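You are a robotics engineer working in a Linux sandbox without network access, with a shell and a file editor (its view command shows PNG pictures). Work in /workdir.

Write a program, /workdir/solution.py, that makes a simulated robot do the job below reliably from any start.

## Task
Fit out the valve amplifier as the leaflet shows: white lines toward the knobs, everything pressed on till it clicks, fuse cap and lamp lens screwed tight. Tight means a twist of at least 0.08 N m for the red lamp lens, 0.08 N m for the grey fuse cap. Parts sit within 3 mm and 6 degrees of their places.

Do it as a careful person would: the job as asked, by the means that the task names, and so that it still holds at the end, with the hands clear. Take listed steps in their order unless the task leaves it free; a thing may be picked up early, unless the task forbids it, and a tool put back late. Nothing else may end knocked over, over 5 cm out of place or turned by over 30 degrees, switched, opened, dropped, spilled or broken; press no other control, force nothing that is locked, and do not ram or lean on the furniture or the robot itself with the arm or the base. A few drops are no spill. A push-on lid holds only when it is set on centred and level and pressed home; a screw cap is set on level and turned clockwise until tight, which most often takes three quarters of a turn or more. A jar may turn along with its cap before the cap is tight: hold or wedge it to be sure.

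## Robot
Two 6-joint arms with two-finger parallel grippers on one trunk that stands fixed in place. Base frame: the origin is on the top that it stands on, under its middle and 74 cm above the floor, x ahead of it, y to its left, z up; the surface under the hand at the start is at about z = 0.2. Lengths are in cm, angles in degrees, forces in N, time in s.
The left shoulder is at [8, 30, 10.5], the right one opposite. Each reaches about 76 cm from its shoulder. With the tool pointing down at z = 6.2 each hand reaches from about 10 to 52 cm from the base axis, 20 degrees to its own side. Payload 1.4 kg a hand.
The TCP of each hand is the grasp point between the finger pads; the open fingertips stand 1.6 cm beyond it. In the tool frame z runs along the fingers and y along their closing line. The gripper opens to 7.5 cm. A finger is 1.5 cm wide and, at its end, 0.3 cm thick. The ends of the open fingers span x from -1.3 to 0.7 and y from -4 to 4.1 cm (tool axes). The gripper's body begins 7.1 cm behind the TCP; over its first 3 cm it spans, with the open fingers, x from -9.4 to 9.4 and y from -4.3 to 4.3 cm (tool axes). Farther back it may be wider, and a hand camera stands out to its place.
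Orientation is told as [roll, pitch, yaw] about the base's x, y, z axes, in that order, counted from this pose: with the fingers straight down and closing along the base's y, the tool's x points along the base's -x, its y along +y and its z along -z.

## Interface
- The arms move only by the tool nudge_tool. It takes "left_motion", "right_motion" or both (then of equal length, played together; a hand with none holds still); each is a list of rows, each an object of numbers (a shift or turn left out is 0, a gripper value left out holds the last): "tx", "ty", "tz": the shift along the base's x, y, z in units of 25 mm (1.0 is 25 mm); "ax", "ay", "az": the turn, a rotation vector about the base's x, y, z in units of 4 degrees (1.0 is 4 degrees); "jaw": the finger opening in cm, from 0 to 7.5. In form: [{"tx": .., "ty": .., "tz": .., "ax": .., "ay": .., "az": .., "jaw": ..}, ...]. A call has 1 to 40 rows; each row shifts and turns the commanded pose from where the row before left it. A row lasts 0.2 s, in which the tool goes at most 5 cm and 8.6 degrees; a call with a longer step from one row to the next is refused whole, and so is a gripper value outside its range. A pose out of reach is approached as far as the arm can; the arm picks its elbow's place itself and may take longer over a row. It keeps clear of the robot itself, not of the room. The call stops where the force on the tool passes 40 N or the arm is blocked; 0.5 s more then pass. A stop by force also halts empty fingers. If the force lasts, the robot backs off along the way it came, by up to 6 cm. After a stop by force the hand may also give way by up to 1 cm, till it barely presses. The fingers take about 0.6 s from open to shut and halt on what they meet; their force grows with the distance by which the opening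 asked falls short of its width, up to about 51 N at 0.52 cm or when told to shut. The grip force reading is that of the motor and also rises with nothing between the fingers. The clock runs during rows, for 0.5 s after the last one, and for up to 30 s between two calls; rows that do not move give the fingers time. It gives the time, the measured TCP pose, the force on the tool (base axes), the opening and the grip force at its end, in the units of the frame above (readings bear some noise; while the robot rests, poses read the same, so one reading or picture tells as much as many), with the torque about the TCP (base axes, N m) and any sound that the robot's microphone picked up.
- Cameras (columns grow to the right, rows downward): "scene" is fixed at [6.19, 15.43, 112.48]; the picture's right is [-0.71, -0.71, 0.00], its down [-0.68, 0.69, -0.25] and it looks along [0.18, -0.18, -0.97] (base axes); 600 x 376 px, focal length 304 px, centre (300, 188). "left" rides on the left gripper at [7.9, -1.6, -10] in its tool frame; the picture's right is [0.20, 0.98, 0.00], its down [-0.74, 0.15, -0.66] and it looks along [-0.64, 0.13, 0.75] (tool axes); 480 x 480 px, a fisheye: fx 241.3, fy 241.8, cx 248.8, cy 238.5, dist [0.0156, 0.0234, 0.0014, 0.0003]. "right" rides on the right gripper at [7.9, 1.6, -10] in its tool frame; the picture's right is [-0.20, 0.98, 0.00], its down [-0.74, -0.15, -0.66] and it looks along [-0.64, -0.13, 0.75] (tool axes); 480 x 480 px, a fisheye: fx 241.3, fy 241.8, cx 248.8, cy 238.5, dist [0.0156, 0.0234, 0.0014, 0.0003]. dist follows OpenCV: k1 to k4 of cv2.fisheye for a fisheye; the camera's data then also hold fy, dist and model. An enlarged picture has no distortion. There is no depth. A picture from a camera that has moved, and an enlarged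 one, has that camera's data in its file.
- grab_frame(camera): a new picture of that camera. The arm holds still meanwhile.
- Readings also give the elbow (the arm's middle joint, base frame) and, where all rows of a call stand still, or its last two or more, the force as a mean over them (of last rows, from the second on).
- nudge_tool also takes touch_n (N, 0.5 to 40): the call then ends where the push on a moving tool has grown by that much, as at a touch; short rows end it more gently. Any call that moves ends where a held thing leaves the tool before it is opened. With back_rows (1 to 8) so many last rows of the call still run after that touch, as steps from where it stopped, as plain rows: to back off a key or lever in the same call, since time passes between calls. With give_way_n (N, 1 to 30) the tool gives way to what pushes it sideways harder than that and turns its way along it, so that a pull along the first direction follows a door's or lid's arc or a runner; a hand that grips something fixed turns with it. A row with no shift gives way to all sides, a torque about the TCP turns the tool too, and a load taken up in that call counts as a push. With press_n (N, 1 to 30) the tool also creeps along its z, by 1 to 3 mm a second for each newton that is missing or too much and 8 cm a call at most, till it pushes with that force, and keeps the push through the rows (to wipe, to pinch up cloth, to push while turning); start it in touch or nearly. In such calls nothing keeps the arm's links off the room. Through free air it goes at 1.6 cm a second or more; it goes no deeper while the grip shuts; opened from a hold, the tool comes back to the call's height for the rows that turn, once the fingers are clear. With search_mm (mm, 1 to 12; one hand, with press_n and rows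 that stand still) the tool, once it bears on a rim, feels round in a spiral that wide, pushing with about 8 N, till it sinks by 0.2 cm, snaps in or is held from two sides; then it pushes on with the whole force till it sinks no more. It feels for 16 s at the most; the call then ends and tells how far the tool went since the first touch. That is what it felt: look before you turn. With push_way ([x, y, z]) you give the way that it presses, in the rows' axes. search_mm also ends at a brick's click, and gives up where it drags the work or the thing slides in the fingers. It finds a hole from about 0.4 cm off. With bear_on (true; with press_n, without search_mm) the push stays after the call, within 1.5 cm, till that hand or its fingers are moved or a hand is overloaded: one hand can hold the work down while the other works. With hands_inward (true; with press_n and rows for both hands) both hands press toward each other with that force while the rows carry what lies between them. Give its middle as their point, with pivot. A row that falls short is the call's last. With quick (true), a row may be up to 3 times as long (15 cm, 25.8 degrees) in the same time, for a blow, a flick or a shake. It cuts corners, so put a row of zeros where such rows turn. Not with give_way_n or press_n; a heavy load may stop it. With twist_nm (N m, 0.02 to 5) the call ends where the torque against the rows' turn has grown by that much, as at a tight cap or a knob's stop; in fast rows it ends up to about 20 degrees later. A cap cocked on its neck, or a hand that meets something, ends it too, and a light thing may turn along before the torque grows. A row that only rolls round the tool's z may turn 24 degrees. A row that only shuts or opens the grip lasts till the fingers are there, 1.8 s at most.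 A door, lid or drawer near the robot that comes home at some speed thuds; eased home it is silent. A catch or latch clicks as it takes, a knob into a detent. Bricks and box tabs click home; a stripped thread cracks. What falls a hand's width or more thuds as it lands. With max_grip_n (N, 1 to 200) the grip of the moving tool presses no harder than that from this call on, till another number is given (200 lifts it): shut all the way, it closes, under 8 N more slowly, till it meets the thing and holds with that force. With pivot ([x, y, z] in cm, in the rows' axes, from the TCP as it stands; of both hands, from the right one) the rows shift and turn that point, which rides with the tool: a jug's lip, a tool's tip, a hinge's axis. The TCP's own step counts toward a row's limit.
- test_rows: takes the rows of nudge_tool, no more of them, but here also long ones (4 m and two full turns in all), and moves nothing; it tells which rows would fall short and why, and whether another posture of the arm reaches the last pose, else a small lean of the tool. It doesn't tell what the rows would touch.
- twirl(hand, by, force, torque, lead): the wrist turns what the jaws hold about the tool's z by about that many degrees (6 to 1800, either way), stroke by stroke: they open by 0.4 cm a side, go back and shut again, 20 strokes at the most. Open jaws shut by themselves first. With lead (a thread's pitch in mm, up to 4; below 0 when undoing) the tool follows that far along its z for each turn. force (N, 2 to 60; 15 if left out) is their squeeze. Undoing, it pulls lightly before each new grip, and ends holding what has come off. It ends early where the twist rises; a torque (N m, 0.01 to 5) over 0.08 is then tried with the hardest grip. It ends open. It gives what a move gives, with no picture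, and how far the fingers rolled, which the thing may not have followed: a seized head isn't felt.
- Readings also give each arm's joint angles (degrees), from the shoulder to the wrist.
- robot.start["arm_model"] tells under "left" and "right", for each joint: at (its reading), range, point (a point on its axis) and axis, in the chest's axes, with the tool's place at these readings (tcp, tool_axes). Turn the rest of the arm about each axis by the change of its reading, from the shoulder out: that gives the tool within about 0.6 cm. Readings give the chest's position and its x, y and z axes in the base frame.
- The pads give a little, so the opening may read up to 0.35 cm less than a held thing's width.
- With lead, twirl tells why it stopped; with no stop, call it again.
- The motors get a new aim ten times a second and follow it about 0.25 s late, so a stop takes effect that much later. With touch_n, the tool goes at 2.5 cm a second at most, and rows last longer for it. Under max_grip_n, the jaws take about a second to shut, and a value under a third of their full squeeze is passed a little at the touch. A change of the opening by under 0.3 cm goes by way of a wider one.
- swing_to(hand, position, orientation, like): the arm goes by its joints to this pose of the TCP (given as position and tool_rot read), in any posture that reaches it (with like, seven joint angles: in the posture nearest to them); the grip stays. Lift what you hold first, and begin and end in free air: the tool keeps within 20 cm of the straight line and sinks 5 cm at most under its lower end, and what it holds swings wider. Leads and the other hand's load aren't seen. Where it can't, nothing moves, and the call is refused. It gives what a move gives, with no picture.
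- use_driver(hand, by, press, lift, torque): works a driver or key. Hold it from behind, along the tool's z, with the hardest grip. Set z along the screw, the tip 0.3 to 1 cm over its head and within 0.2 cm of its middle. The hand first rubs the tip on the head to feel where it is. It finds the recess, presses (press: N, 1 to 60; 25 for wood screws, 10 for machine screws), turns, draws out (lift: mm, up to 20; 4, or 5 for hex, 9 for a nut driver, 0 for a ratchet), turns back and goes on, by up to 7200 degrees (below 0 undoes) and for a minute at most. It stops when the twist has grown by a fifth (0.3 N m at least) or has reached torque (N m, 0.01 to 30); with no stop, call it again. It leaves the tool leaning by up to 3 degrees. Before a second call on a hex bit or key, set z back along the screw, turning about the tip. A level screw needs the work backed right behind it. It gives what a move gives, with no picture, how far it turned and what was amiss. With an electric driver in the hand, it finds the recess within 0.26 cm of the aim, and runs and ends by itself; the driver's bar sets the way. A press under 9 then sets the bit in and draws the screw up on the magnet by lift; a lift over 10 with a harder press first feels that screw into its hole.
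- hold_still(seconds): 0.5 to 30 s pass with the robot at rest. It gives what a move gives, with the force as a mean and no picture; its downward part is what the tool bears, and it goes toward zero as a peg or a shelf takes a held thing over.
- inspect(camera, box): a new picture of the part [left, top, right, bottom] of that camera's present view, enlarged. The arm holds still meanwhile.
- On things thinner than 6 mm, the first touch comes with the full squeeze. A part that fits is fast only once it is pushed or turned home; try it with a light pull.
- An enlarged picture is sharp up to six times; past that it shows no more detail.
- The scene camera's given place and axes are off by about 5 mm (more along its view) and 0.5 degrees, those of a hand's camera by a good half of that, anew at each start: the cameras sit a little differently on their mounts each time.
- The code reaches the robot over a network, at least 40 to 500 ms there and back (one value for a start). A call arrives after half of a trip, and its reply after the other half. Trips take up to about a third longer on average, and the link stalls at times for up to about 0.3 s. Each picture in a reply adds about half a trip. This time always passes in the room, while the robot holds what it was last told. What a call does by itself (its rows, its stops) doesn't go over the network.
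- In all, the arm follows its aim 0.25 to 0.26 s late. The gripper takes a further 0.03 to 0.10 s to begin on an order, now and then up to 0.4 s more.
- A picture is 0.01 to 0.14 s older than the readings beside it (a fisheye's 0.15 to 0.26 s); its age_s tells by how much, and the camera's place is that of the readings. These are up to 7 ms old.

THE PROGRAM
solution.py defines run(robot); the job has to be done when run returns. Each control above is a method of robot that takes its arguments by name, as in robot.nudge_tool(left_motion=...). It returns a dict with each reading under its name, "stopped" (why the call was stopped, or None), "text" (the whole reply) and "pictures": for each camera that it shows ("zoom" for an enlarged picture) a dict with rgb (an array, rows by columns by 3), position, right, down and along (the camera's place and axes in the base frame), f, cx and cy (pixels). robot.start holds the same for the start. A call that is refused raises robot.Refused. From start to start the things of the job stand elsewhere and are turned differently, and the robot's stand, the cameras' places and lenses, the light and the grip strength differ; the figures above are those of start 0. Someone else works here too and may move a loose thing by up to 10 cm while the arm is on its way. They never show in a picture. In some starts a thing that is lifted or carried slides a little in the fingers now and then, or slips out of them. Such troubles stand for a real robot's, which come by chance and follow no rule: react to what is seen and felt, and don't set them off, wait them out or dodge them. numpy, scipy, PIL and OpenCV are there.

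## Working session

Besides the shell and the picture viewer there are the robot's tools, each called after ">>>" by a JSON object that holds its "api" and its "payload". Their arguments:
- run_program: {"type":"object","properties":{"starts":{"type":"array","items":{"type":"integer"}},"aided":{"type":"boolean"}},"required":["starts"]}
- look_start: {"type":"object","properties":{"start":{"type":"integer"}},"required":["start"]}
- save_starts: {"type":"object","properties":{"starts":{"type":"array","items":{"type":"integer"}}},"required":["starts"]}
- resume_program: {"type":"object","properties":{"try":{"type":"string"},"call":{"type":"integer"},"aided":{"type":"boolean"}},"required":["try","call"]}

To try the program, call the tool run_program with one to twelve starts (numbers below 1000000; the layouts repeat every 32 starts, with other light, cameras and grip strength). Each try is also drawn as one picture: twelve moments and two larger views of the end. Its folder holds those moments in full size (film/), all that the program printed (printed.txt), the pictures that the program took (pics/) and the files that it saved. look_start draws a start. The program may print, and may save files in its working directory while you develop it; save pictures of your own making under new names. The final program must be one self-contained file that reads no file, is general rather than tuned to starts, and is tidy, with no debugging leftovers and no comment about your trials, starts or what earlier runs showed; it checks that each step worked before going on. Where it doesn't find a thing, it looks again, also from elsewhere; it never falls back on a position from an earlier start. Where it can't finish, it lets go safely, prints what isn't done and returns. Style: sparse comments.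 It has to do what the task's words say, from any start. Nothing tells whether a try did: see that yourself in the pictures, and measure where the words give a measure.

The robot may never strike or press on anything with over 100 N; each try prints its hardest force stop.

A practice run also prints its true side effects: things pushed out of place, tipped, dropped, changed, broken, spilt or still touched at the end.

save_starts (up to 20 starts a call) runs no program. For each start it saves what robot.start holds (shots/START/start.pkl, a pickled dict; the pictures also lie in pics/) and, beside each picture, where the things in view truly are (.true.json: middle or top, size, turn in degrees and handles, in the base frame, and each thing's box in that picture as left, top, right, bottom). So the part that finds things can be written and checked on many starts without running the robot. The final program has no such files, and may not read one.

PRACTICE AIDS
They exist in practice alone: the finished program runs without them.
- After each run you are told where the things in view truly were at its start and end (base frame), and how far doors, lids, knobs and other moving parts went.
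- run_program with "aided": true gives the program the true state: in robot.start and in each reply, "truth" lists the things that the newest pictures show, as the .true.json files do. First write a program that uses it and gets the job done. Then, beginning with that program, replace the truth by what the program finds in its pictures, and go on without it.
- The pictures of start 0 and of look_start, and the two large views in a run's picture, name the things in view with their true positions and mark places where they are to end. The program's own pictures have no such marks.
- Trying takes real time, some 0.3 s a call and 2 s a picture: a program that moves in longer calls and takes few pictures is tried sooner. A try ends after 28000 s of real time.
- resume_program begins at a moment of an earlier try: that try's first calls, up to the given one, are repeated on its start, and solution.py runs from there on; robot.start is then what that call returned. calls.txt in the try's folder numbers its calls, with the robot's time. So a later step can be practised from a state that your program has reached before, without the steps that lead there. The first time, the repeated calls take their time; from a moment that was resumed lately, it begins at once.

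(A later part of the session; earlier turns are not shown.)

```bash
cd /workdir && cat src/find.py src/station.py
```

```text
def features(view, blur):
    """For each pixel: its colour as in the colour table, and the doubled direction of its edge."""
    tone = np.log(cv2.GaussianBlur(view.rgb.astype(np.float32), (0, 0), max(0.5 * blur, 0.7)) + 12)
    gx, gy = (cv2.Sobel(tone, -1, k, 1 - k) * max(blur, 1.4) / 8 for k in (1, 0))
    xx, yy, xy = (gx * gx).sum(-1), (gy * gy).sum(-1), (gx * gy).sum(-1)
    edge = cv2.GaussianBlur(np.dstack([xx - yy, 2 * xy, xx + yy]), (0, 0), max(0.6 * blur, 0.7))
    colour = tone @ np.float32([(1, 0, 1 / 3), (-1, -1, 1 / 3), (0, 1, 1 / 3)])
    return colour, edge[..., :2] / (edge[..., 2:] + 0.02)


def edge_fit(kind, foot, axis, view, maps, shown):
    """For N poses, the weighted fit of all four sides of the outline to the edges in one view, and the weight."""
    eye = view.eye.astype(np.float32)
    spacing = min(0.9, 0.25 * kind.length)
    P, across, weight = kind.sketch.outline(foot, axis, eye, spacing)
    uv = view.project(P)
    u, v = np.moveaxis(view.project(P + 0.002 * np.cross(across, eye - P)) - uv, -1, 0)
    edge = view.read(uv, maps[1])
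    fit = (edge[..., 0] * (v * v - u * u) - 2 * edge[..., 1] * u * v) / (u * u + v * v + 1e-9)
    weight = weight * shown(P, uv) / weight.sum(1, keepdims=True)
    _, _, angle, slope, side, _ = kind.sketch.table(spacing)
    angle = np.where(side == 0, angle, side * (math.pi / 2 - np.arctan(slope)))
    sides = np.maximum(np.cos(angle[:, None] - np.arange(4) * math.pi / 2), 0) ** 2
    each = (np.maximum((fit * weight) @ sides, 0) + 0.006) / (weight @ sides + 0.03)
    return np.stack([4 / (1 / (each + 0.08)).sum(1) * weight.sum(1), weight.sum(1)])[..., None]


def colour_fit(kind, foot, axis, view, maps, shown):
    """For N poses, how well each of the part's colours shows and stands out in one view, weighted, and the weights."""
    spot, normal, beside, tint, spread = kind.skin
    R, out, high = facing(foot, axis, view.eye.astype(np.float32))
    p = spot.T[:, None]
    d = np.stack([out, 0 * out, high]) - p
    P = foot[:, None] + spot @ R
    uv = view.project(P)
    square = (d * normal.T[:, None]).sum(0) / np.hypot(d[0], d[2])
    weight = np.clip(2 * square - 0.3, 0, 1) * ~kind.shape.hidden(p, d) * shown(P, uv)
    colour = view.read(uv, maps[0])
    fit = 1 / (1 + ((((colour - tint) / spread) ** 2).sum(-1) / 4.5) ** 2)
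    fit = np.maximum(fit, 0.4 * normal[:, 2] * (colour[..., 2] > 5.25))
    change = (colour - view.read(view.project(foot[:, None] + beside @ R), maps[0])) ** 2 @ np.float32((120, 120, 25))
    return np.stack([fit * weight * change / (change + 1), weight]) @ kind.patches


def gather(fit, sets, views, blur):
    """Sums a fit over the views that show each pose; sets are (kind, middles, axes)."""
    sums = [np.zeros((2, len(middle), kind.patches.shape[1]), np.float32) for kind, middle, _ in sets]
    for view in views:
        maps = None
        for (kind, middle, axis), total in zip(sets, sums):
            top = middle + 0.8 * kind.radius * UP
            seen = np.flatnonzero(view.inside(view.project(top)) & (view.scale(top) > 4))
            _, first, back = np.unique(np.rint(top[seen]) @ (1e6, 1e3, 1), return_index=True, return_inverse=True)
            seen = seen[view.sees(top[seen[first]])[back]]
            for at in range(0, len(seen), 1500):
                k = seen[at:at + 1500]
                maps = maps or features(view, blur * np.median(view.scale(middle[seen])))
                foot, up = np.float32([middle[k] - axis[k] * kind.length / 2, axis[k]])
                total[:, k] += fit(kind, foot, up, view, maps, lambda P, uv: view.inside(uv)) / (1 + (view.doubt / blur) ** 2)
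    return sums


def colour_score(sums):
    share = sums[1] / (sums[1] + 0.5) + 0.2
    share[:, 0] = 1.2
    return np.exp(1.6 * (np.log((sums[0] + 0.025) / (sums[1] + 0.1)) * share).sum(1) / share.sum(1))


def edge_score(sums):
    return np.sqrt(sums[0, :, 0] / (sums[1, :, 0] + 0.35))


def likeness(kind, T, views, shifts):
    """How much like a part of this kind the views look at a pose: over 0.2 for most that are one."""
    colours, edges = np.zeros((2, 1, 1)), np.zeros((2, 1, 1))
    for view, shift in zip(views, shifts):
        foot, axis = np.float32([[T[:3, 3] + shift], [T[:3, 2]]])
        scale = min(14 / min(kind.radius, 1), view.scale(foot[0]))
        patch = view.patch(foot[0] + axis[0] * kind.length / 2, 0.6 * kind.length + 2, scale)
        given = kind, foot, axis, patch, features(patch, 2.0), lambda P, uv: view.sees(P)
        colours, edges = colours + colour_fit(*given), edges + edge_fit(*given)
    return float(colour_score(colours)[0] * edge_score(edges)[0])


def ground(P):
    """Height of the table, the rack or the chassis under each point."""
    x, y = np.abs(P[..., 0]), P[..., 1]
    return np.where((x < 11.5) & (abs(y) < 16), DECK, np.where((x < 12.7) & (y > 20) & (y < 32.4), RACK_TOP, MAT / 2))


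def foot_height(kind, P):
    floor = ground(P)
    return np.where((floor == RACK_TOP) & (kind.length > 3) & (kind is not CAN), 0.6 if kind.line else MAT, floor)


def grounded(kind, T):
    """A pose set plumb on what is under it, or for a lying part kept from sinking in."""
    middle = apply(T, kind.length / 2 * UP)
    if T[2, 2] > 0.9:
        return pose(frame(UP, T[:3, 0]), (middle[0], middle[1], foot_height(kind, middle)))
    return raised(T, max(MAT / 2 + kind.radius - 0.03 * kind.slant - middle[2], 0))


def resting_poses(kind, cells, step, lying):
    """Middles and axes of a part at rest about the cells of a 2 cm grid."""
    count = round(2 / step)
    fine = np.array([(i, j, 0) for i in range(count) for j in range(count)]) * 2 / count - (1 - 1 / count, 1 - 1 / count, 0)
    P = (cells[:, None] + fine).reshape(-1, 3)
    if not lying:
        P[:, 2] = foot_height(kind, P) + kind.length / 2
        return P, np.tile(UP, (len(P), 1))
    P[:, 2] = ground(P) + kind.radius
    turns = spin(2, np.linspace(0, 360, max(12, round(2.4 * kind.length / step)), endpoint=False))
    middle, axis = np.repeat(P, len(turns), 0), np.tile(turns[:, :, 0], (len(P), 1))
    rise = ground(middle + 0.4 * kind.length * axis) - ground(middle - 0.4 * kind.length * axis)
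    axis = unit(axis + np.clip(rise * 2 / kind.length, -1.2, 1.2)[:, None] * UP)
    middle[:, 2] = np.where(rise == 0, middle[:, 2], 0.9 + np.abs(axis[:, 2]) * kind.length / 2)
    return middle, axis


def propose(wanted, views, cells):
    """Rough poses of parts among the cells, as (kind, pose); wanted are (kind, lying)."""
    rough = []
    for coarse, step in ((False, 0.5), (True, 1.0)):
        sets = [(kind, *resting_poses(kind, cells, step, lying)) for kind, lying in wanted if (lying and kind.length > 4) == coarse]
        colours = [colour_score(sums) for sums in gather(colour_fit, sets, views, 0.5 * step)]
        picks = [np.argsort(-score)[:8000] for score in colours]
        sets = [(kind, middle[k], axis[k]) for (kind, middle, axis), k in zip(sets, picks)]
        for (kind, middle, axis), colour, k, edges in zip(sets, colours, picks, gather(edge_fit, sets, views, 0.5 * step)):
            score = colour[k] * edge_score(edges)
            least = 0.15 * score.max()
            for _ in range(8):
                k = score.argmax()
                if score[k] > least:
                    rough.append((kind, pose(frame(axis[k]), middle[k] - axis[k] * kind.length / 2)))
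                score[(np.linalg.norm(middle - middle[k], axis=1) < 1.3 + 0.15 * kind.length) & (axis @ axis[k] > 0.6)] = 0
    return rough


def at_rest(kind, T, aside, up=0.3, turn=3.0):
    """What is known of a part that rests about so many cm from a pose."""
    middle = pose(p=(0, 0, kind.length / 2))
    turn = turn * np.array((1, 1, 0.3) if abs(T[2, 2]) > 0.9 else (2, 2, 2.7))
    known = near(T @ middle, (aside, aside, up), turn)
    return lambda X: known(X @ middle)


def examine(kind, T, views):
    """Refines a rough pose in the views that show it best; gives its likeness and the pose."""
    spots = apply(T, kind.balls[:, :3]) + 0.7 * kind.radius * UP
    worth = np.array([view.sees(spots).mean() * min(view.scale(spots[0]) - 4, 10) / (1 + view.doubt) for view in views])
    views = [views[k] for k in np.argsort(-worth)[:4] if worth[k] > 0.3 * worth.max()]
    if worth.max() < 1:
        return 0.0, T
    T, _, shifts = align(kind.sketch, views, T, at_rest(kind, T, 0.4), (1.2, 0.5), 0.3 * min(kind.radius, 1))
    return likeness(kind, T, views, shifts), T


def scrutinise(kind, T, views, known=None, reach=1.0):
    """Fits a part to near views: how well they bear it out (over 0 if it is there), its pose, and the views' shifts."""
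    T, share, shifts = align(kind.shape, views, T, known or at_rest(kind, T, 0.4, 0.1 if T[2, 2] > 0.9 else 0.2),
                             (reach, 0.4 * reach, 0.15), 0.15 * min(1.0, 2 * kind.radius))
    return share - kind.least_share + 0.1 * math.log(likeness(kind, T, views, shifts) / 0.15 + 1e-3), T, shifts


def overlap(kind, T, other, U):
    gaps = np.linalg.norm(apply(T, kind.balls[:, :3])[:, None] - apply(U, other.balls[:, :3]), axis=-1)
    return (gaps < 0.8 * (kind.balls[:, 3:] + other.balls[:, 3])).any()


BLANKET = box((-45, -70, 0), (40, 70, 12.5))  # all that parts not yet found may take up


def work_area():
    """Places on the table where loose parts may be."""
    P = lattice(np.array([-0.5, 1.0, 0.0]), (34, 47), 2.0).reshape(-1, 3)
    P[:, 2] = ground(P) + 1.4
    return P[np.hypot(P[:, 0], P[:, 1]) < 53]


class Station:
    """The robot at its bench: where things are, how to get about and how to look."""

    def __init__(self, robot):
        self.robot, self.rng = robot, np.random.default_rng(1)
        self.arms = [Arm(robot, hand) for hand in SIDE]
        self.scene = View(robot.start["pictures"]["scene"])
        self.body, self.fixed, self.studs, self.parts = [], [], stud_solids(), [Part(berth.kind) for berth in LEAFLET]
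        self.unknown, self.way_out = [BLANKET], None

    def other(self, arm):
        return self.arms[arm is self.arms[0]]

    def loose(self, but=None):
        return [s for part in self.parts if part is not but and part.T is not None for s in part.solids()]

    def things(self, but=None):
        return self.fixed + self.studs + self.loose(but)

    def room(self, arm, q, solids=None, most=6.0, **hand):
        """Clearance of an arm in each of the postures q."""
        if not len(q):
            return np.zeros(0)
        P, radii = arm.balls(q, **hand)
        if solids is None:
            solids = self.things() + self.unknown + self.other(arm).solids()
        return np.min([clearance(P, radii, solids, most), (P[..., 2] - radii).min(1) - MAT, arm.camera_room(q)], 0)

    def go(self, arm, q, jaw=None):
        arm.jaw = arm.jaw if jaw is None else jaw
        solids = self.things() + self.unknown + self.other(arm).solids()
        arm.travel(route(arm.q, q, lambda via: self.room(arm, via, solids), self.rng), jaw)

    def park(self, arm):
        if np.abs(arm.q - arm.parked).max() > 5:
            self.go(arm, arm.parked)

    def stand_clear(self):
        """Raises the arms and swings them out of the scene camera's way."""
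        bench = lattice(np.array([35.0, -5, 6]), (15, 36), 3.0).reshape(-1, 3)
        for arm in self.arms:
            parks = RAISED + np.outer((75, 95, 115, 135), (SIDE[arm.hand], 0, 0, 0, 0, 0))
            arm.parked = max(parks, key=lambda q: in_sight(bench, self.scene.eye, arm.solids(q=q)).mean() - abs(q[0]) / 1500)
            here = fk(arm.hand, arm.q)
            q, margin = ik(arm.hand, np.array([nudged(here, np.array([0, 0, 12, 0, -lean, 0])) for lean in range(20, 65, 5)]))
            arm.travel([arm.q, q[np.argmax(np.minimum(margin, 3))], RAISED, arm.parked])

    def overlook(self, place=None, half=None):
        """A picture of the scene camera: all of it, or enlarged about a place."""
        scene = self.scene
        if place is None:
            view = View(self.robot.grab_frame(camera="scene")["pictures"]["scene"], scene.T)
        else:
            whole = np.array(scene.rgb.shape[1::-1])
            size = whole * np.clip(half * scene.scale(place) / whole[1], 1 / 12, 0.49)
            uv = np.clip(scene.project(place), size, whole - size)
            frame_box = [float(v) for v in np.clip(np.r_[uv - size, uv + size], 0, np.tile(whole, 2))]
            view = View(self.robot.inspect(camera="scene", box=frame_box)["pictures"]["zoom"], scene.T)
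        view.screens, view.doubt = self.fixed + self.arms[0].solids(5.0) + self.arms[1].solids(5.0), 0.07
        return view

    def look(self, arm, place, half):
        view = arm.look(place, half)
        arms = arm.fingers() + arm.solids(5.0)[:2] + self.other(arm).solids(5.0, load=False)
        view.screens = self.fixed + [solid for solid in arms if solid.distance(view.eye[None])[0] > 0]
        return view

    def find_chassis(self):
        """Places the scene camera and the robot in the bench frame, if the sockets show."""
        scene = self.scene
        for guess in guess_chassis(View(self.robot.grab_frame(camera="scene")["pictures"]["scene"]))[:10]:
            scene.T = inv(guess) @ scene.told
            view = self.overlook(SOCKETS.mean(0), 15)
            told = view.T
            seen = sight_sockets(view, SOCKETS, 2.0, (3, 3))
            if seen and len(seen[0]) >= 5:
                break
        else:
            return False

        def shift(x):
            return pose(spin(2, x[8]), (x[6], x[7], 0))

        def misfit(x):
            pixels = view.project(seen[0], nudged(shift(x) @ told, x)) - seen[1]
            return np.r_[pixels.ravel() / 0.1, x / (0.5, 0.5, 0.8, 0.4, 0.4, 0.4, 20, 20, 20)]
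        x = least_squares(misfit, np.zeros(9)).x
        scene.T = nudged(shift(x) @ scene.T, x)
        stand = shift(x) @ inv(guess)
        self.body = body_solids(stand)
        self.fixed = chassis_solids() + bench_solids() + self.body
        for arm in self.arms:
            arm.stand = stand
            arm.set_error(arm.error)
        return True

    def postures(self, arm, low, high, count):
        """Random postures with the tool in a box, and the camera's pose in each."""
        rng, T = self.rng, np.tile(np.eye(4), (count, 1, 1))
        T[:, :3, :3] = (spin(2, rng.uniform(-180, 180, count)) @ spin(1, -rng.uniform(0, 55, count))
                        @ spin(2, rng.uniform(-120, 120, count)) @ TOOL_DOWN)
        T[:, :3, 3] = rng.uniform(low, high, (count, 3))
        q, margin = arm.joints_for(T)
        return q[margin > 6], T[margin > 6]

    def calibrate(self, arm, count=8):
        """Learns an arm's errors by looking at the empty sockets in postures that differ widely."""
        q, T = self.postures(arm, (-16, -22, 16), (9, 22, 25), 20000)
        eye = (T @ arm.mount)[:, :3, 3]
        seen = arm.faces(T, SOCKETS) & (unit(eye[:, None] - SOCKETS)[..., 2] > 0.6)
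        q = q[(seen.sum(1) >= 6) & (eye[:, 0] < 6)][:600]
        q = q[self.room(arm, q) > 3]
        for _ in range(3):
            if len(q) < count:
                break
            picks = [np.argmin(np.abs(q - np.median(q, 0)).sum(1))]
            while len(picks) < count - len(arm.sights):
                picks.append(np.linalg.norm((q[:, None] - q[picks]) / q.std(0), axis=-1).min(1).argmax())
            todo, q = list(q[picks]), np.delete(q, picks, 0)
            while todo:
                self.go(arm, todo.pop(0))
                arm.wait()
                view = arm.look()
                seen = sight_sockets(view, SOCKETS, 2.8, (1.5, 4))
                if seen:
                    arm.learn(view, seen[0])
                todo.sort(key=lambda goal: np.linalg.norm((goal - arm.q) * EFFORT))
            if len(arm.sights) >= count - 1:
                return
        if len(arm.sights) < 4:
            raise Snag("the %s hand's camera does not find the sockets" % arm.hand)

    def cover(self, look, cells, half):
        """Enlarged pictures from one viewpoint that take in the cells."""
        views, least = [], min(8, len(cells) / 8)
        while len(cells) > least and len(views) < 9:
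            beside = np.linalg.norm(cells[:, None] - cells, axis=-1) < 0.9 * half
            group = beside[beside.sum(1).argmax()]
            if group.sum() <= least:
                break
            views.append(look(cells[group].mean(0) + 2 * UP, half))
            cells = cells[~group & ~(views[-1].sees(cells) & views[-1].sees(cells + 5 * UP))]
        return views

    def survey(self, cells, visits):
        """Pictures that show the cells from several sides."""
        cells = cells[clearance(cells[:, None], np.array([0.4]), self.fixed) > 0]
        scene = self.scene
        scene.screens = self.fixed + self.arms[0].solids(5.0) + self.arms[1].solids(5.0)
        views = self.cover(self.overlook, cells[scene.sees(cells)], 16)
        options = []
        for arm in self.arms:
            q, T = self.postures(arm, cells.min(0) + (-12, -12, 16), cells.max(0) + (8, 12, 30), 5000)
            clear = np.flatnonzero(self.room(arm, q[:260]) > 4)[:120]
            for goal, eye, seen in zip(q[clear], (T[clear] @ arm.mount)[:, :3, 3], arm.faces(T[clear], cells)):
                way = unit(eye - cells)
                worth = seen * np.clip(4 * way[:, 2] - 2, 0, 1) * np.clip((62 - np.linalg.norm(eye - cells, axis=1)) / 20, 0, 1)
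                worth[worth > 0] *= in_sight(cells[worth > 0], eye, self.things())
                options.append((arm, goal, way, worth))
        for _ in range(visits if options else 0):
            seen = np.array([view.sees(cells) for view in views] + [np.zeros(len(cells))])
            ways = np.array([unit(view.eye - cells) for view in views] + [cells])
            need = 0.3 ** (seen / np.maximum((seen * ((ways[:, None] * ways).sum(-1) > 0.97)).sum(1), 1)).sum(0)
            gains = [need * worth * np.clip(8 * (1 - (seen * (ways * way).sum(-1)).max(0)), 0, 1) for _, _, way, worth in options]
            best = int(np.argmax([gain.sum() for gain in gains]))
            arm, goal = options.pop(best)[:2]
            if gains[best].sum() < 0.006 * len(cells) or not options:
                break
            self.reach(arm, goal)
            arm.wait()
            views += self.cover(lambda place, half: self.look(arm, place, half), cells[gains[best] > 0.02], 17)
        return views

    def reach(self, arm, q, jaw=None):
        """Takes an arm to a posture; the other arm makes way if need be."""
        other = self.other(arm)
        if self.room(arm, np.linspace(arm.q, q, 12), other.solids()).min() < 3.5:
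            self.park(other)
        try:
            self.go(arm, q, jaw)
        except NoWay:
            self.park(other)
            self.go(arm, q, jaw)
```

```bash
cd /workdir && cat src/plan.py src/scout.py
```

```text
TURNS = np.arange(-180, 180, 10.0)
TILTS = np.array([-70, -60, -50, -40, -25, -10, 0, 10, 20, 30, 40, 45, 50, 55, 60, 65, 70.0])
OPENINGS = ((2.4, 0.0), (1.3, 1.0), (0.7, 2.5))  # how much wider than a part the fingers open, and what that costs
SPARE_PLACES = np.array([(x, y, 0.0) for x in (-25, -21) for y in range(-28, 29, 4)] + [(x, -26, MAT) for x in range(-8, 9, 4)])
SUMS = (np.arange(36)[:, None] + np.arange(36) + 18) % 36  # where the sum of two turns stands among the turns
REGRASP = 6.0
NO_LOAD = np.zeros((0, 4))


def backed(T, distance):
    return T @ pose(p=(0, 0, -distance))


def turned(T, turns):
    """A pose turned about its own z axis by each of the angles."""
    return T @ np.array([pose(R) for R in spin(2, turns)])


def grasps(kind):
    """The grasps by which a part may be set in, by turn, tilt and height, and what each costs."""
    turn, tilt, grip = np.meshgrid(TURNS, TILTS, np.arange(len(kind.grips)), indexing="ij")
    return grasp_poses(turn, tilt, np.array(kind.grips)[grip]), np.abs(tilt - 20) / 30 + 2 * (tilt < -15) + 0.3 * grip


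class Planner(Station):
    """Chooses arms, grasps and viewpoints."""

    def obstacles(self, arm, part):
        other = self.other(arm)
        return self.things(part) + other.solids(q=other.parked)

    def effort(self, arm, T, ways, solids, jaw):
        """What it costs to work at each of the tool poses T and to pass through those of the ways; inf if it can't be done."""
        q, margin = arm.joints_for(np.array([T] + ways))
        margin = np.minimum(margin[0], margin.min(0) + 2)
        room = np.where(margin > 4.5, 2.0, -1.0)
        for each in q:
            ok = room > 0
            room[ok] = np.minimum(room[ok], self.room(arm, each[ok], solids, 2.0, jaw=jaw, load=NO_LOAD))
        ok, cost = room > 0, np.full(room.shape, np.inf)
        if ok.any():
            q = q[:, ok]
            body = np.min([clearance(*arm.balls(each, jaw, NO_LOAD), self.body, 5.0) for each in q], 0)
            cost[ok] = (np.maximum(20 - margin[ok], 0) / 12 + 2.5 * np.maximum(1.1 - room[ok], 0) ** 3 + 0.4 * (5 - body) ** 2
                        + np.abs(q[0]) @ (0, 0, 0, 0, 1 / 60, 1 / 250) + np.maximum(np.abs(q[0, :, 0]) - 85, 0) / 8)
        return cost

    def pick_costs(self, arm, part, T, jaw):
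        ok = (T[..., 2, 2] < -0.3) & (np.abs(T[..., 2, 1]) < 0.45)
        cost, T = np.full(ok.shape, np.inf), T[ok]
        ways = [backed(T, part.kind.standoff), raised(T, 3.0)]
        cost[ok] = self.effort(arm, T, ways, self.obstacles(arm, part), jaw) + 5 * np.abs(T[:, 2, 1])
        return cost

    def place_costs(self, arm, part, berth, T):
        ways = [raised(T, berth.entry + 1.5), backed(T, part.kind.standoff - 0.5)]
        return self.effort(arm, T, ways, self.obstacles(arm, part), 2 * part.kind.radius + 1.2)

    def weigh(self, part, berth):
        """Works out what it costs to finish with a part: from each turn in a free hole of the rack, and from each grasp."""
        kind, (G, awkward) = part.kind, grasps(part.kind)
        direct = {arm: self.place_costs(arm, part, berth, berth.T @ G) + awkward for arm in self.arms}
        part.seats = {berth: np.where((TURNS != 0) & bool(kind.line), np.inf, 0)}
        part.grasps = {arm: cost if kind.line else cost[SUMS].min(0) for arm, cost in direct.items()}
        for hole in RACK if kind.line else []:
            if clearance(apply(hole.T, kind.balls[None, :, :3]), kind.balls[:, 3], self.loose(part))[0] > 1:
                there = {arm: self.place_costs(arm, part, hole, hole.T @ G)[SUMS] for arm in self.arms}
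                onward = np.min([(there[arm] + direct[arm]).min((1, 2, 3)) for arm in self.arms], 0)
                part.seats[hole] = onward = np.minimum(onward, 2 * REGRASP) + REGRASP
                for arm in self.arms:
                    part.grasps[arm] = np.minimum(part.grasps[arm], (there[arm].T + onward).T.min(0) + awkward)

    def plan_grasp(self, part):
        """The cheapest way to take a part for setting it in: (cost, arm, tool pose in the part's frame, jaw)."""
        G, best = grasps(part.kind)[0], (np.inf, None, None, None)
        lines = np.r_[0, np.flatnonzero(part.unseen[::10])]
        for gap, extra in OPENINGS:
            for arm in self.arms if best[0] > 2 + extra else []:
                jaw = 2 * part.kind.radius + gap
                total = self.pick_costs(arm, part, part.T @ G, jaw) + extra + np.mean([np.roll(part.grasps[arm], k, 0) for k in lines], 0)
                if total.min() < best[0]:
                    best = total.min(), arm, G.reshape(-1, 4, 4)[total.argmin()], jaw
        return best

    def rests(self, part):
        """Poses in which a part may be put down on the way, and the cost of taking it on from each."""
        kind, things, upright = part.kind, self.things(part), not part.kind.line
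        turns = [np.eye(3)] if upright else spin(2, TURNS[::3]) @ spin(1, -90 + kind.slant)
        high = kind.length / 2 if upright else kind.radius - 0.03 * kind.slant
        P = np.array([pose(R, place + high * UP - R[:, 2] * kind.length / 2) for place in SPARE_PLACES for R in turns])
        P = P[clearance(np.array([apply(T, kind.balls[:, :3]) for T in P]), kind.balls[:, 3], things) > 2.5]
        onward = np.full(len(P), np.inf)
        for arm in self.arms:
            pick = self.pick_costs(arm, part, P[:, None, None] @ grasps(kind)[0][::6, :, 0], 2 * kind.radius + 2.4)
            onward = np.minimum(onward, (pick.min(1) + part.grasps[arm][..., 0].mean(0)).min(1))
        best = np.argsort(onward)[:min(50, np.isfinite(onward).sum())]
        return P[best], onward[best]

    def plan_rest(self, arm, part, G, rests):
        """The cheapest tool pose for putting down a part that is held by the grasp G, and its cost."""
        T = rests[0][:, None] @ turned(np.eye(4), TURNS - math.degrees(math.atan2(-G[0, 1], G[1, 1]))) @ G
        cost = self.pick_costs(arm, part, T, 2 * part.kind.radius + 1.6) + rests[1][:, None]
        return (cost.min(), T.reshape(-1, 4, 4)[cost.argmin()]) if cost.size else (np.inf, None)

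    def plan_relay(self, part, rests):
        """Like plan_grasp, for bringing a part to one of the rests first."""
        kind, best = part.kind, (np.inf, None, None, None)
        heights = kind.grips if part.upright else np.linspace(0.28, 0.8, 6) * kind.length
        turn, tilt, height = np.meshgrid(TURNS, np.arange(-140, 141, 10.0), heights, indexing="ij")
        G = grasp_poses(turn, tilt, height)
        for arm in self.arms:
            pick = np.array([self.pick_costs(arm, part, part.T @ G, 2 * kind.radius + gap) + extra for gap, extra in OPENINGS])
            pick += np.abs(height - kind.grips[0]) / 2.5
            for flat in np.argsort(pick.min((0, 1)), axis=None)[:14]:
                j, k = np.unravel_index(flat, pick.shape[2:])
                wide, i = np.unravel_index(pick[..., j, k].argmin(), pick.shape[:2])
                if pick[wide, i, j, k] < np.inf:
                    total = 1.5 * pick[wide, i, j, k] + self.plan_rest(arm, part, G[i, j, k], rests)[0] + 4
                    if total < best[0]:
                        best = total, arm, G[i, j, k], 2 * kind.radius + OPENINGS[wide][0]
        return best

    def plan_strokes(self, part, berth):
        """The arm and the tool poses, in clockwise order, of the longest stroke that turns a cap."""
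        turn, tilt = np.meshgrid(np.arange(180, -180, -5.0), (0, 10, 15, 20, 25, 30, 40))
        T, best = berth.T @ grasp_poses(turn, tilt, np.array(part.kind.grips[0])), (6, None, None)
        for arm in self.arms:
            cost = self.effort(arm, raised(T, -0.25), [raised(T, 2.0)], self.obstacles(arm, part), 2 * part.kind.radius + 1.6)
            for row, poses in zip(cost, T):
                for limit in (1.5, 2.2, 3.0, 4.0):
                    edges = np.flatnonzero(np.diff(np.r_[0, row < limit, 0]))
                    for a, b in edges.reshape(-1, 2):
                        a, b = max(a, (a + b) // 2 - 15), min(b, (a + b) // 2 + 16)
                        worth = (b - a) * 4 / (1 + limit)
                        if worth > best[0]:
                            best = worth, arm, poses[a:b]
        if best[1] is None:
            raise Snag("no room to turn the " + part.kind.name)
        return best[1:]

    def viewpoint(self, arms, points, dislike, screens):
        """The arm and posture from which to see the points; dislike rates the directions from them to the camera."""
        place, best = points.mean(0), (np.inf, None, None)
        for arm in arms:
            x, y, _ = place - apply(arm.base, (SHOULDER_X, SIDE[arm.hand] * SHOULDER_Y, 0))
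            q = self.rng.uniform((-65, -40, 35, -80, -80, -110), (65, 80, 165, 82, 80, 110), (60000, 6))
            q[:, 0] += np.clip(math.degrees(math.atan2(y, x)), -70, 70)
            q[0] = arm.q
            T = arm.pose_at(q)
            eye = T[:, :3] @ arm.mount[:, 3]
            sight, far = (unit(place - eye)[:, None] @ T[:, :3, :3])[:, 0], np.linalg.norm(place - eye, axis=1)
            ok = (sight @ arm.mount[:3, 2] > 0.73) & (sight[:, 0] > -0.33) & (far > 19) & (far < 56) & (eye[:, 2] > place[2] + 5)
            q, eye = q[ok], eye[ok]
            cost = dislike(unit(eye - place)) + far[ok] / 22 + np.linalg.norm((q - arm.q) * EFFORT, axis=1) / 100
            for solid in screens + self.other(arm).solids(5.5, load=False):
                for point in points:
                    cost[solid.hides(eye, point)] += 2.5
            order = np.argsort(cost)[:500]
            solids = self.things() + self.other(arm).solids() + [box((-45, -70, 0), (40, 70, 10))] + self.unknown
            order = order[self.room(arm, q[order], solids) > 3]
            if len(order) and cost[order[0]] < best[0]:
                best = cost[order[0]], arm, q[order[0]]
        return best[1:]


GONE = -0.12  # under this proof a part is taken not to be there


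def settled(view, shift):
    """The view with its camera so moved that things no longer appear shifted."""
    view = copy.copy(view)
    view.T = pose(p=-shift) @ view.T
    return view


class Scout(Planner):
    """Finds the loose parts and keeps track of them."""

    def close_up(self, part, T, arms, views, screens=()):
        """An enlarged picture of a part from a side that the views lack, or None."""
        kind, axis = part.kind, T[:3, 2]
        middle = apply(T, kind.length / 2 * UP)
        points = apply(T, np.outer((0.3, 0.6), kind.length * UP))
        sides = spin(2, np.flatnonzero(part.unseen)[::6])[:, :, 0] @ T[:3, :3].T

        def dislike(way):
            cost = 3 * np.abs(way[:, 2] - (0.6 if axis[2] > 0.9 else 0.85))
            for view in views:
                cost += 6 * np.maximum(way @ unit(view.eye - middle) - 0.75, 0)
            if len(sides) and axis[2] > 0.9:
                cost -= 5 * (unit(way * (1, 1, 0)) @ sides.T > 0.6).mean(1)
            return cost
        screens = self.things(part) + list(screens)
        arm, q = self.viewpoint(arms, points, dislike, [s for s in screens if s.distance(points).min() > 0])
        if arm is None:
            return None
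        self.reach(arm, q)
        arm.wait()
        view = self.look(arm, middle, 0.55 * kind.length + 2)
        view.screens = view.screens + screens[len(self.fixed):]
        return view

    def identify(self, views, cells, fallen):
        """Gives poses to the missing parts that the views show among the cells."""
        def missing(kind):
            return [part for part in self.parts if part.kind is kind and part.T is None]

        def free(kind, T):
            top = apply(T, kind.balls[None, -1:, :3])
            return (clearance(top, np.zeros(1), self.fixed + self.studs)[0] > -0.1
                    and not any(overlap(kind, T, part.kind, part.T) for part in self.parts if part.T is not None))
        kinds = dict.fromkeys(part.kind for part in self.parts if part.T is None)
        wanted = [(kind, lying) for kind in kinds for lying in (False, True) if fallen or kind is not FUSE and (kind.line or not lying)]
        rough = propose(wanted, views, cells) + [(FUSE, FUSE_HOLE)] * (FUSE in kinds)
        found = [(kind, *examine(kind, T, views)) for kind, T in rough if free(kind, T)]
        looks = dict.fromkeys(kinds, 4)
        for kind, score, T in sorted(found, key=lambda each: each[0].doubt - each[1]):
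            if not (missing(kind) and free(kind, T) and looks[kind]):
                continue
            part, T = missing(kind)[0], grounded(kind, T)
            if score - kind.doubt > 0.33:
                part.T = T
            elif score > 0.03 or kind is FUSE:
                part.T = self.verify(part, T)
                looks[kind] -= part.T is None

    def verify(self, part, T):
        """The pose of a part if near views show it about T, else None."""
        views, proof, seen = [], 0.0, None
        while len(views) < 2 and abs(proof) < 0.07:
            view = self.close_up(part, T, self.arms, views)
            if not view:
                break
            views.append(view)
            proof, seen, _ = scrutinise(part.kind, T, views)
        return seen if proof > 0 else None

    def search(self, place=None, fallen=True):
        """Looks for the missing parts: about a place, or all over the bench."""
        cells = work_area()
        cells = cells[apply(inv(self.arms[0].stand), cells)[:, 0] > 1]
        cells = cells[(clearance(cells[:, None], np.zeros(1), self.fixed) > -0.5) & (fallen | (cells[:, 2] < DECK))]
        if place is not None:
            cells = cells[np.argsort(np.linalg.norm((cells - place)[:, :2], axis=1))[:200]]
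        for arm in self.arms:
            self.park(arm)
        self.unknown = [BLANKET]
        try:
            self.identify(self.survey(cells, 9 if place is None else 3), cells, fallen)
        finally:
            self.unknown = []

    def study(self, part):
        """Takes fresh pictures of a part for its exact pose and its white line."""
        kind, place = part.kind, part.middle
        for arm in self.arms:
            if not (part.berth or in_sight(place[None], self.scene.eye, arm.solids()).all()):
                self.park(arm)
        views = [self.overlook(place, 0.55 * kind.length + 2)]
        views = [view for view in views if view.sees(apply(part.T, kind.balls[:, :3] + kind.radius * part.T[2, :3])).mean() > 0.7]
        enough = views and part.upright and not kind.line and kind is not FUSE
        proof = 0.0
        for look in range(3):
            view = None if enough and not look else self.close_up(part, part.T, self.arms, views)
            views += [view] if view else []
            if not views:
                return
            proof, T, shifts = scrutinise(kind, part.T if part.berth else grounded(kind, part.T), views)
            if proof > GONE:
                unseen = part.unseen.sum()
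                part.T, lined = part.find_line([settled(*each) for each in zip(views, shifts)], T)
                if lined or not part.upright or not 70 < part.unseen.sum() < unseen - 20:
                    return
            elif look:
                break
        if proof <= GONE:
            raise Gone(part)
```

```bash
cd /workdir && cat src/job.py
```

```text
class Hold:
    """A part in a hand, and its pose in the tool frame."""

    def __init__(self, arm, part, T):
        self.arm, self.part, self.width = arm, part, arm.gap
        self.update(T)

    def update(self, T):
        self.held = inv(self.arm.tool) @ T
        balls = self.part.kind.balls
        self.arm.load = np.c_[apply(self.held, balls[:, :3]), balls[:, 3]]

    @property
    def T(self):
        return self.arm.tool @ self.held

    def tool_for(self, T):
        return T @ inv(self.held)

    def line_up(self, T, slack):
        return self.arm.home_in(self.tool_for(T), self.held[:3, 3], slack)

    def measure(self, views):
        """Finds how the part sits in the fingers; tells whether its white line showed."""
        kind, guess = self.part.kind, self.T
        pad = pose(p=apply(inv(self.held), PAD))
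        fits = []
        for shift, turn, reaches in ((0.3, 3, (0.8, 0.3, 0.1)), (0.8, 10, (2.0, 0.8, 0.3, 0.1))):
            known = near(guess @ pad, shift, turn)
            fits.append(align(kind.shape, views, guess, lambda T: known(T @ pad), reaches, 0.1))
            if fits[-1][1] > 0.44:
                break
        T, _, shifts = max(fits, key=lambda fit: fit[1])
        T, lined = self.part.find_line([settled(*each) for each in zip(views, shifts)], T)
        self.update(T)
        return lined


class Job(Scout):
    """Fits the parts one after another."""

    hold = None

    def grip(self, arm, part, T, width):
        """Shuts the fingers on a part that is at the pose T."""
        arm.wait(4, 0, max_grip_n=200)
        if not 0.7 * width[0] - 0.1 < arm.gap < width[1] + 0.25:
            return None
        centre = apply(inv(arm.tool) @ T, apply(inv(T) @ arm.tool, PAD)[2] * UP)
        return Hold(arm, part, pose(p=-centre[1] * arm.tool[:3, 1]) @ T)

    def pick(self, part, arm, G, jaw):
        kind = part.kind
        self.reach(arm, arm.joints_for(backed(part.T @ G, kind.standoff))[0], jaw)
        arm.wait()
        view = self.look(arm, part.middle, 0.45 * kind.length + 2)
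        view.doubt = 0.5
        proof, T, shifts = scrutinise(kind, part.T, [view], at_rest(kind, part.T, 0.05, 0.05, 0.5), 1.5)
        if proof < GONE:
            raise Gone(part)
        T = pose(p=shifts[0]) @ T
        spare = jaw / 2 - kind.radius
        arm.home_in(backed(T @ G, kind.standoff), PAD, (0.4 * spare, 0.6, 3, 3), 6)
        self.way_out = arm, arm.tool
        arm.glide(T @ G, min(0.8, spare))
        arm.home_in(T @ G, PAD, (0.12, 0.15, 2, 2.5), 8)
        self.hold = self.grip(arm, part, T, (2 * min(kind.radius, 1.4), 2 * kind.radius))
        if not self.hold:
            arm.wait(3, jaw)
            raise Gone(part)
        snapped = part.berth and part.berth.hold == "click"
        part.T, part.berth, self.way_out = None, None, None
        self.lift(3.0, (10, 14, 18) if snapped else (0, 4))

    def lift(self, height, pulls=(0, 4, 8)):
        arm = self.hold.arm
        goal = raised(arm.tool, height)
        for pull in pulls:
            q = arm.line(arm.tool, goal, 0.6)
            if not arm.follow(arm.lead(q) + arm.yielding(PAD, pull * UP)):
                arm.anchor()
            if arm.tool[2, 3] > goal[2, 3] - min(1.2, height / 2) or arm.gap < self.hold.width / 2:
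                return
        raise Snag("the %s does not come up" % self.hold.part.kind.name)

    def let_go(self, jaw, berth=None, seat=None):
        hold, arm = self.hold, self.hold.arm
        arm.relax()
        hold.part.T, hold.part.berth = seat if berth else hold.T, berth
        arm.wait(3, jaw)
        arm.load, self.hold = NO_LOAD, None
        self.way_out = arm, backed(arm.tool, hold.part.kind.standoff - 0.5)
        self.withdraw()

    def withdraw(self):
        """Takes the open fingers off a part, if they are about one."""
        if self.way_out:
            (arm, T), self.way_out = self.way_out, None
            if arm.adrift:
                arm.anchor()
            arm.glide(T, 0.8)

    def put_down(self, rests):
        hold, arm, kind = self.hold, self.hold.arm, self.hold.part.kind
        for _ in range(2):
            cost, T = self.plan_rest(arm, hold.part, inv(hold.held), rests)
            if cost == np.inf:
                raise Snag("no place to put the %s down" % kind.name)
            self.reach(arm, arm.joints_for(raised(T, 3.0))[0])
            arm.wait()
            before = hold.held
            hold.measure([self.look(arm, apply(hold.T, kind.length / 2 * UP), 0.45 * kind.length + 2)])
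            if before[:3, 2] @ hold.held[:3, 2] > 0.998:
                break
        arm.home_in(raised(T, 3.0), PAD, (0.6, 1.0, 1.2, 4), 8)
        arm.glide(raised(T, -0.5), 0.35)
        self.let_go(2 * kind.radius + 1.6)

    def aimed_views(self, berth, views):
        """Adds to the views of the held part one of the other hand, and sets each right by the berth's mark."""
        hold, arm = self.hold, self.hold.arm
        kind, other, T = hold.part.kind, self.other(arm), hold.T
        stem = berth.place + np.arange(0.3, 8)[:, None] * UP
        screens = [s for s in self.things() if s.distance(stem).min() > 0.2]
        tip = berth.T[:3, 3] + berth.entry * UP
        if not views:
            views.append(self.look(arm, apply(T, (0.35 * min(kind.length, 8) - 0.5) * UP), 0.3 * min(kind.length, 8) + 2.2))
        sides = spin(2, np.flatnonzero(hold.part.unseen)[::6])[:, :, 0] @ T[:3, :3].T

        def dislike(way):
            level = unit(way * (1, 1, 0))
            cost = 3 * np.abs(way[:, 2] - 0.5) + 5 * (level @ unit((views[-1].eye - tip) * (1, 1, 0))) ** 2
            if len(sides):
                cost -= 5 * len(views) * (level @ sides.T > 0.6).mean(1)
            elif kind.line and unit((views[0].eye - tip) * (1, 1, 0)) @ T[:3, 0] < 0.55:
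                cost += 3 * (level @ T[:3, 0] < 0.55)
            return cost
        watcher, q = self.viewpoint([other], np.array([tip, tip + min(kind.length, 3) * UP]), dislike, screens)
        if watcher:
            self.go(other, q)
            other.wait()
            views.append(self.look(other, apply(T, 0.3 * kind.length * UP), 0.35 * kind.length + 2.5))
        for view in views:
            if view.doubt > 0.25:
                own = view.screens + screens
                view.screens, view.doubt, mark = own + hold.part.solids(T), 0.001, pose(p=berth.place)
                seen, share, _ = align(berth.mark, [view], mark, near(mark, 0.15, 0.01), (0.6, 0.3, 0.1), 0.1)
                view.screens, view.doubt = own, 0.2
                if share > 0.4:
                    view.T, view.doubt = pose(p=berth.place - seen[:3, 3]) @ view.T, 0.02
        return views

    def plan_seat(self):
        """Where to set the held part, its own berth or a hole of the rack, and the pose; None if it is held too awkwardly."""
        hold, best = self.hold, (np.inf, None, None)
        detour = np.abs(wrap(TURNS - math.degrees(math.atan2(-hold.T[1, 0], -hold.T[0, 0])))) / 300
        for berth, onward in hold.part.seats.items():
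            onward = onward + detour + 0.5 * (np.linalg.norm((hold.T - berth.T)[:2, 3]) > 2)
            if onward.min() < best[0]:
                seats = turned(berth.T, TURNS)
                cost = self.place_costs(hold.arm, hold.part, berth, hold.tool_for(seats)) + onward
                if cost.min() < best[0]:
                    best = cost.min(), berth, seats[cost.argmin()]
        return best[1:]

    def offer(self):
        """Brings the held part just over its seat, by sight; gives what plan_seat gives."""
        hold, arm, part = self.hold, self.hold.arm, self.hold.part
        berth, seat = self.plan_seat()
        for _ in range(7):
            if not berth:
                return None, None
            miss = difference(hold.T, raised(seat, berth.entry + 0.7))
            if np.linalg.norm(miss[:3]) > 2 or np.linalg.norm(miss[3:]) > 12:
                if self.room(arm, arm.q[None])[0] < 1:
                    self.lift(1.0)
                self.reach(arm, arm.joints_for(hold.tool_for(raised(seat, berth.entry + 1.5)))[0])
            hold.line_up(raised(seat, berth.entry + 0.7), (0.2, 0.2, 2, 2))
            views, before, guessed = [], hold.T, part.unseen.any()
            if not hold.measure(self.aimed_views(berth, views)) and berth.kind:
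                hold.measure(self.aimed_views(berth, views))
            change = difference(before, hold.T)
            steady = np.linalg.norm(change[:3]) < 0.5 and np.linalg.norm(change[3:5]) < 6
            if steady and berth.kind and abs(change[5]) < 6 and not part.unseen.any():
                return berth, seat
            if steady and not berth.kind and guessed == part.unseen.any():
                return berth, pose(frame(UP, spin(2, change[5]) @ seat[:3, 0]), seat[:3, 3])
            berth, seat = self.plan_seat()
        raise Snag("the %s does not come into line" % part.kind.name)

    def press(self, berth, seat):
        """Sets the held part in and presses it home; tells whether it went."""
        hold, arm = self.hold, self.hold.arm
        foot, clicks = hold.held[:3, 3], arm.clicks

        def height():
            return hold.T[2, 3] - seat[2, 3]
        for rim in berth.rims:
            slack = (0.1, 0.25, 1.5, 5) if rim > 4 else (0.05, 0.2, 1.5, 1.3 if berth.mark is SOCKET else 5)
            hold.line_up(raised(seat, rim + 0.45), slack)
            arm.dip(foot, height() - rim + (1.0 if rim > 4 else 0.55))
        if berth.entry > 4:
            arm.glide(hold.tool_for(raised(seat, 1.0)), 0.5)
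        for force in (2, 3, 4, 6, 8, 10, 12, 14) if berth.hold == "click" else (2, 3, 4, 4):
            if arm.clicks > clicks:
                break
            if not arm.push(hold.tool_for(raised(seat, max(height() - 0.3, -0.5))), foot, -force * UP):
                raise Snag("the %s arm was stopped" % arm.hand)
            if force >= 6 and height() > berth.entry - 0.45:
                break
        return arm.clicks > clicks if berth.hold == "click" else height() < 0.3

    def insert(self):
        """Sets the held part in its berth or in the rack, or else puts it down to be grasped anew."""
        hold, arm, part = self.hold, self.hold.arm, self.hold.part
        for _ in range(4):
            berth, seat = self.offer()
            if not berth:
                return self.put_down(self.rests(part))
            if self.press(berth, seat):
                break
            arm.relax()
            self.lift(seat[2, 3] + berth.entry + 1.2 - hold.T[2, 3])
        else:
            raise Snag("the %s does not go on" % part.kind.name)
        part.fitted = bool(berth.kind) and berth.hold != "screw"
        self.let_go(2 * part.kind.radius + 1.3, berth, seat)
        part.fitted = part.fitted and self.check(arm, part)

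    def check(self, arm, part):
        """Whether the pictures agree that the white line of a part that has clicked home faces the knobs."""
        kind = part.kind
        if not kind.line:
            return True
        arm.wait()
        views = [self.look(each, part.middle, 0.45 * kind.length + 1.5) for each in self.arms
                 if each is arm or each.faces(each.tool[None], part.middle[None]).all()]
        T, _, shifts = align(kind.shape, views, part.T, near(part.T, (0.02, 0.02, 0.1), 0.3), (0.8, 0.3, 0.1), 0.1)
        turn, _ = white_line(kind, [settled(*each) for each in zip(views, shifts)], T)
        if turn is None or not 4.5 < abs(turn) < 20:
            return True
        part.T = part.T @ pose(spin(2, turn))
        return False

    def screw(self, part):
        """Turns a cap on, stroke by stroke, till it stops the wrist at once twice running."""
        arm, poses = self.plan_strokes(part, part.berth)
        jaw, turn, stops = 2 * part.kind.radius + 1.6, 0, 0
        self.park(self.other(arm))
        self.reach(arm, arm.joints_for(raised(poses[0], 2.0))[0], jaw)
        for _ in range(30):
            T = raised(poses, -0.3 * min(turn / 720, 1))
            q = arm.joints_for(T)[0]
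            self.way_out = arm, raised(T[0], 3.0)
            arm.glide(T[0], 0.4)
            arm.home_in(T[0], PAD, (0.12, 0.15, 2, 3), 8)
            arm.wait(4, 0, max_grip_n=200)
            if abs(arm.gap - 2 * part.kind.radius) > 0.35:
                arm.wait(3, jaw)
                raise Snag("the fingers missed the " + part.kind.name) if turn else Gone(part)
            ran = arm.sweep(q, 2.0, twist_nm=0.18 if stops else 0.12)
            at = int(np.abs(q - arm.q).sum(1).argmin())
            turn, stops = turn + 5 * at, 0 if ran else stops + 1 if at <= 3 else 1
            self.way_out = arm, raised(T[at], 3.0)
            arm.wait(2, jaw)
            if stops >= 3 and turn > 360 or stops >= 5:
                part.fitted = True
                return self.withdraw()
            if arm.adrift:
                arm.anchor()
            arm.sweep(np.r_[[arm.q], arm.joints_for(raised(T[at::-1], 0.7))[0]], 0.0)
        raise Snag("the %s does not get tight" % part.kind.name)

    def choose(self, berth):
        """The part to be fitted on a berth next."""
        spare = [part for part in self.parts if part.kind is berth.kind and not part.fitted]
        for _ in range(3):
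            if all(part.T is None for part in spare):
                self.search()
        spare = [part for part in spare if part.berth] or [part for part in spare if part.T is not None]
        if not spare:
            raise Stuck("no %s is to be seen" % berth.kind.name)
        for part in spare:
            self.weigh(part, berth)
        return min(spare, key=lambda each: self.plan(each)[0][0]) if len(spare) > 1 else spare[0]

    def fetch(self, part):
        """Takes a part in hand, or first brings it to a better place."""
        if not part.berth or part.unseen.any():
            self.study(part)
        (cost, *grasp), rests = self.plan(part)
        if cost == np.inf:
            raise Stuck("neither hand can get at the " + part.kind.name)
        self.pick(part, *grasp)
        if rests:
            self.put_down(rests)

    def plan(self, part):
        direct = self.plan_grasp(part)
        if direct[0] > (15 if part.kind.line else 8) and not part.berth:
            rests = self.rests(part)
            relay = self.plan_relay(part, rests)
            if relay[0] < direct[0]:
                return relay, rests
        return direct, None

    def recover(self, snag):
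        """Gets back to a known state after a step that went wrong."""
        lost, fallen = snag.part if isinstance(snag, Gone) else None, False
        if self.hold:
            hold, arm = self.hold, self.hold.arm
            arm.wait(3)
            if arm.gap < hold.width / 2:
                lost, fallen, hold.part.T = hold.part, True, hold.T
                arm.load, self.hold = NO_LOAD, None
        if lost:
            place, fallen = lost.middle, fallen or bool(lost.berth)
            lost.forget()
        self.withdraw()
        if lost:
            self.search(place, fallen)

    def fit(self, berth):
        snag = None
        for _ in range(14):
            try:
                if snag:
                    self.recover(snag)
                snag = None
                part = self.hold.part if self.hold else self.choose(berth)
                if not self.hold and not (part.berth is berth and berth.hold == "screw"):
                    self.fetch(part)
                if self.hold:
                    self.insert()
                if part.berth is berth and berth.hold == "screw":
                    self.screw(part)
            except Snag as trouble:
                snag = trouble
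            if self.done(berth):
                return self.withdraw()
        raise Stuck(snag or "the %s does not come right" % berth.kind.name)

    def done(self, berth):
        return any(part.fitted and part.berth is berth for part in self.parts)

    def prepare(self):
        self.stand_clear()
        swings = [0, 135, 45]
        while not self.find_chassis():
            if not swings:
                raise Snag("the chassis is not to be seen")
            for arm in self.arms:
                arm.travel([arm.q, RAISED + (swings[0] * SIDE[arm.hand], 0, 0, 0, 0, 0)])
            swings.pop(0)
        for arm in self.arms[::-1]:
            self.calibrate(arm)
            self.park(arm)
        self.search(fallen=False)

    def finish(self):
        """Puts down what is still in hand and takes both arms away."""
        for step in [self.withdraw, self.set_aside] + [lambda arm=arm: self.park(arm) for arm in self.arms * 2]:
            try:
                step()
            except (Snag, self.robot.Refused) as snag:
                print("While clearing away: %s" % snag)

    def set_aside(self):
        if self.hold:
            self.hold.part.seats = {hole: cost for hole, cost in self.hold.part.seats.items() if hole in RACK}
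            self.insert()


def run(robot):
    job = Job(robot)
    try:
        job.prepare()
        for berth in LEAFLET:
            job.fit(berth)
    except (Snag, Stuck, robot.Refused) as snag:
        print("Stopped: %s" % snag)
    job.finish()
    for berth in LEAFLET:
        if not job.done(berth):
            print("Not done: %s on %s" % (berth.kind.name, berth.name))
```

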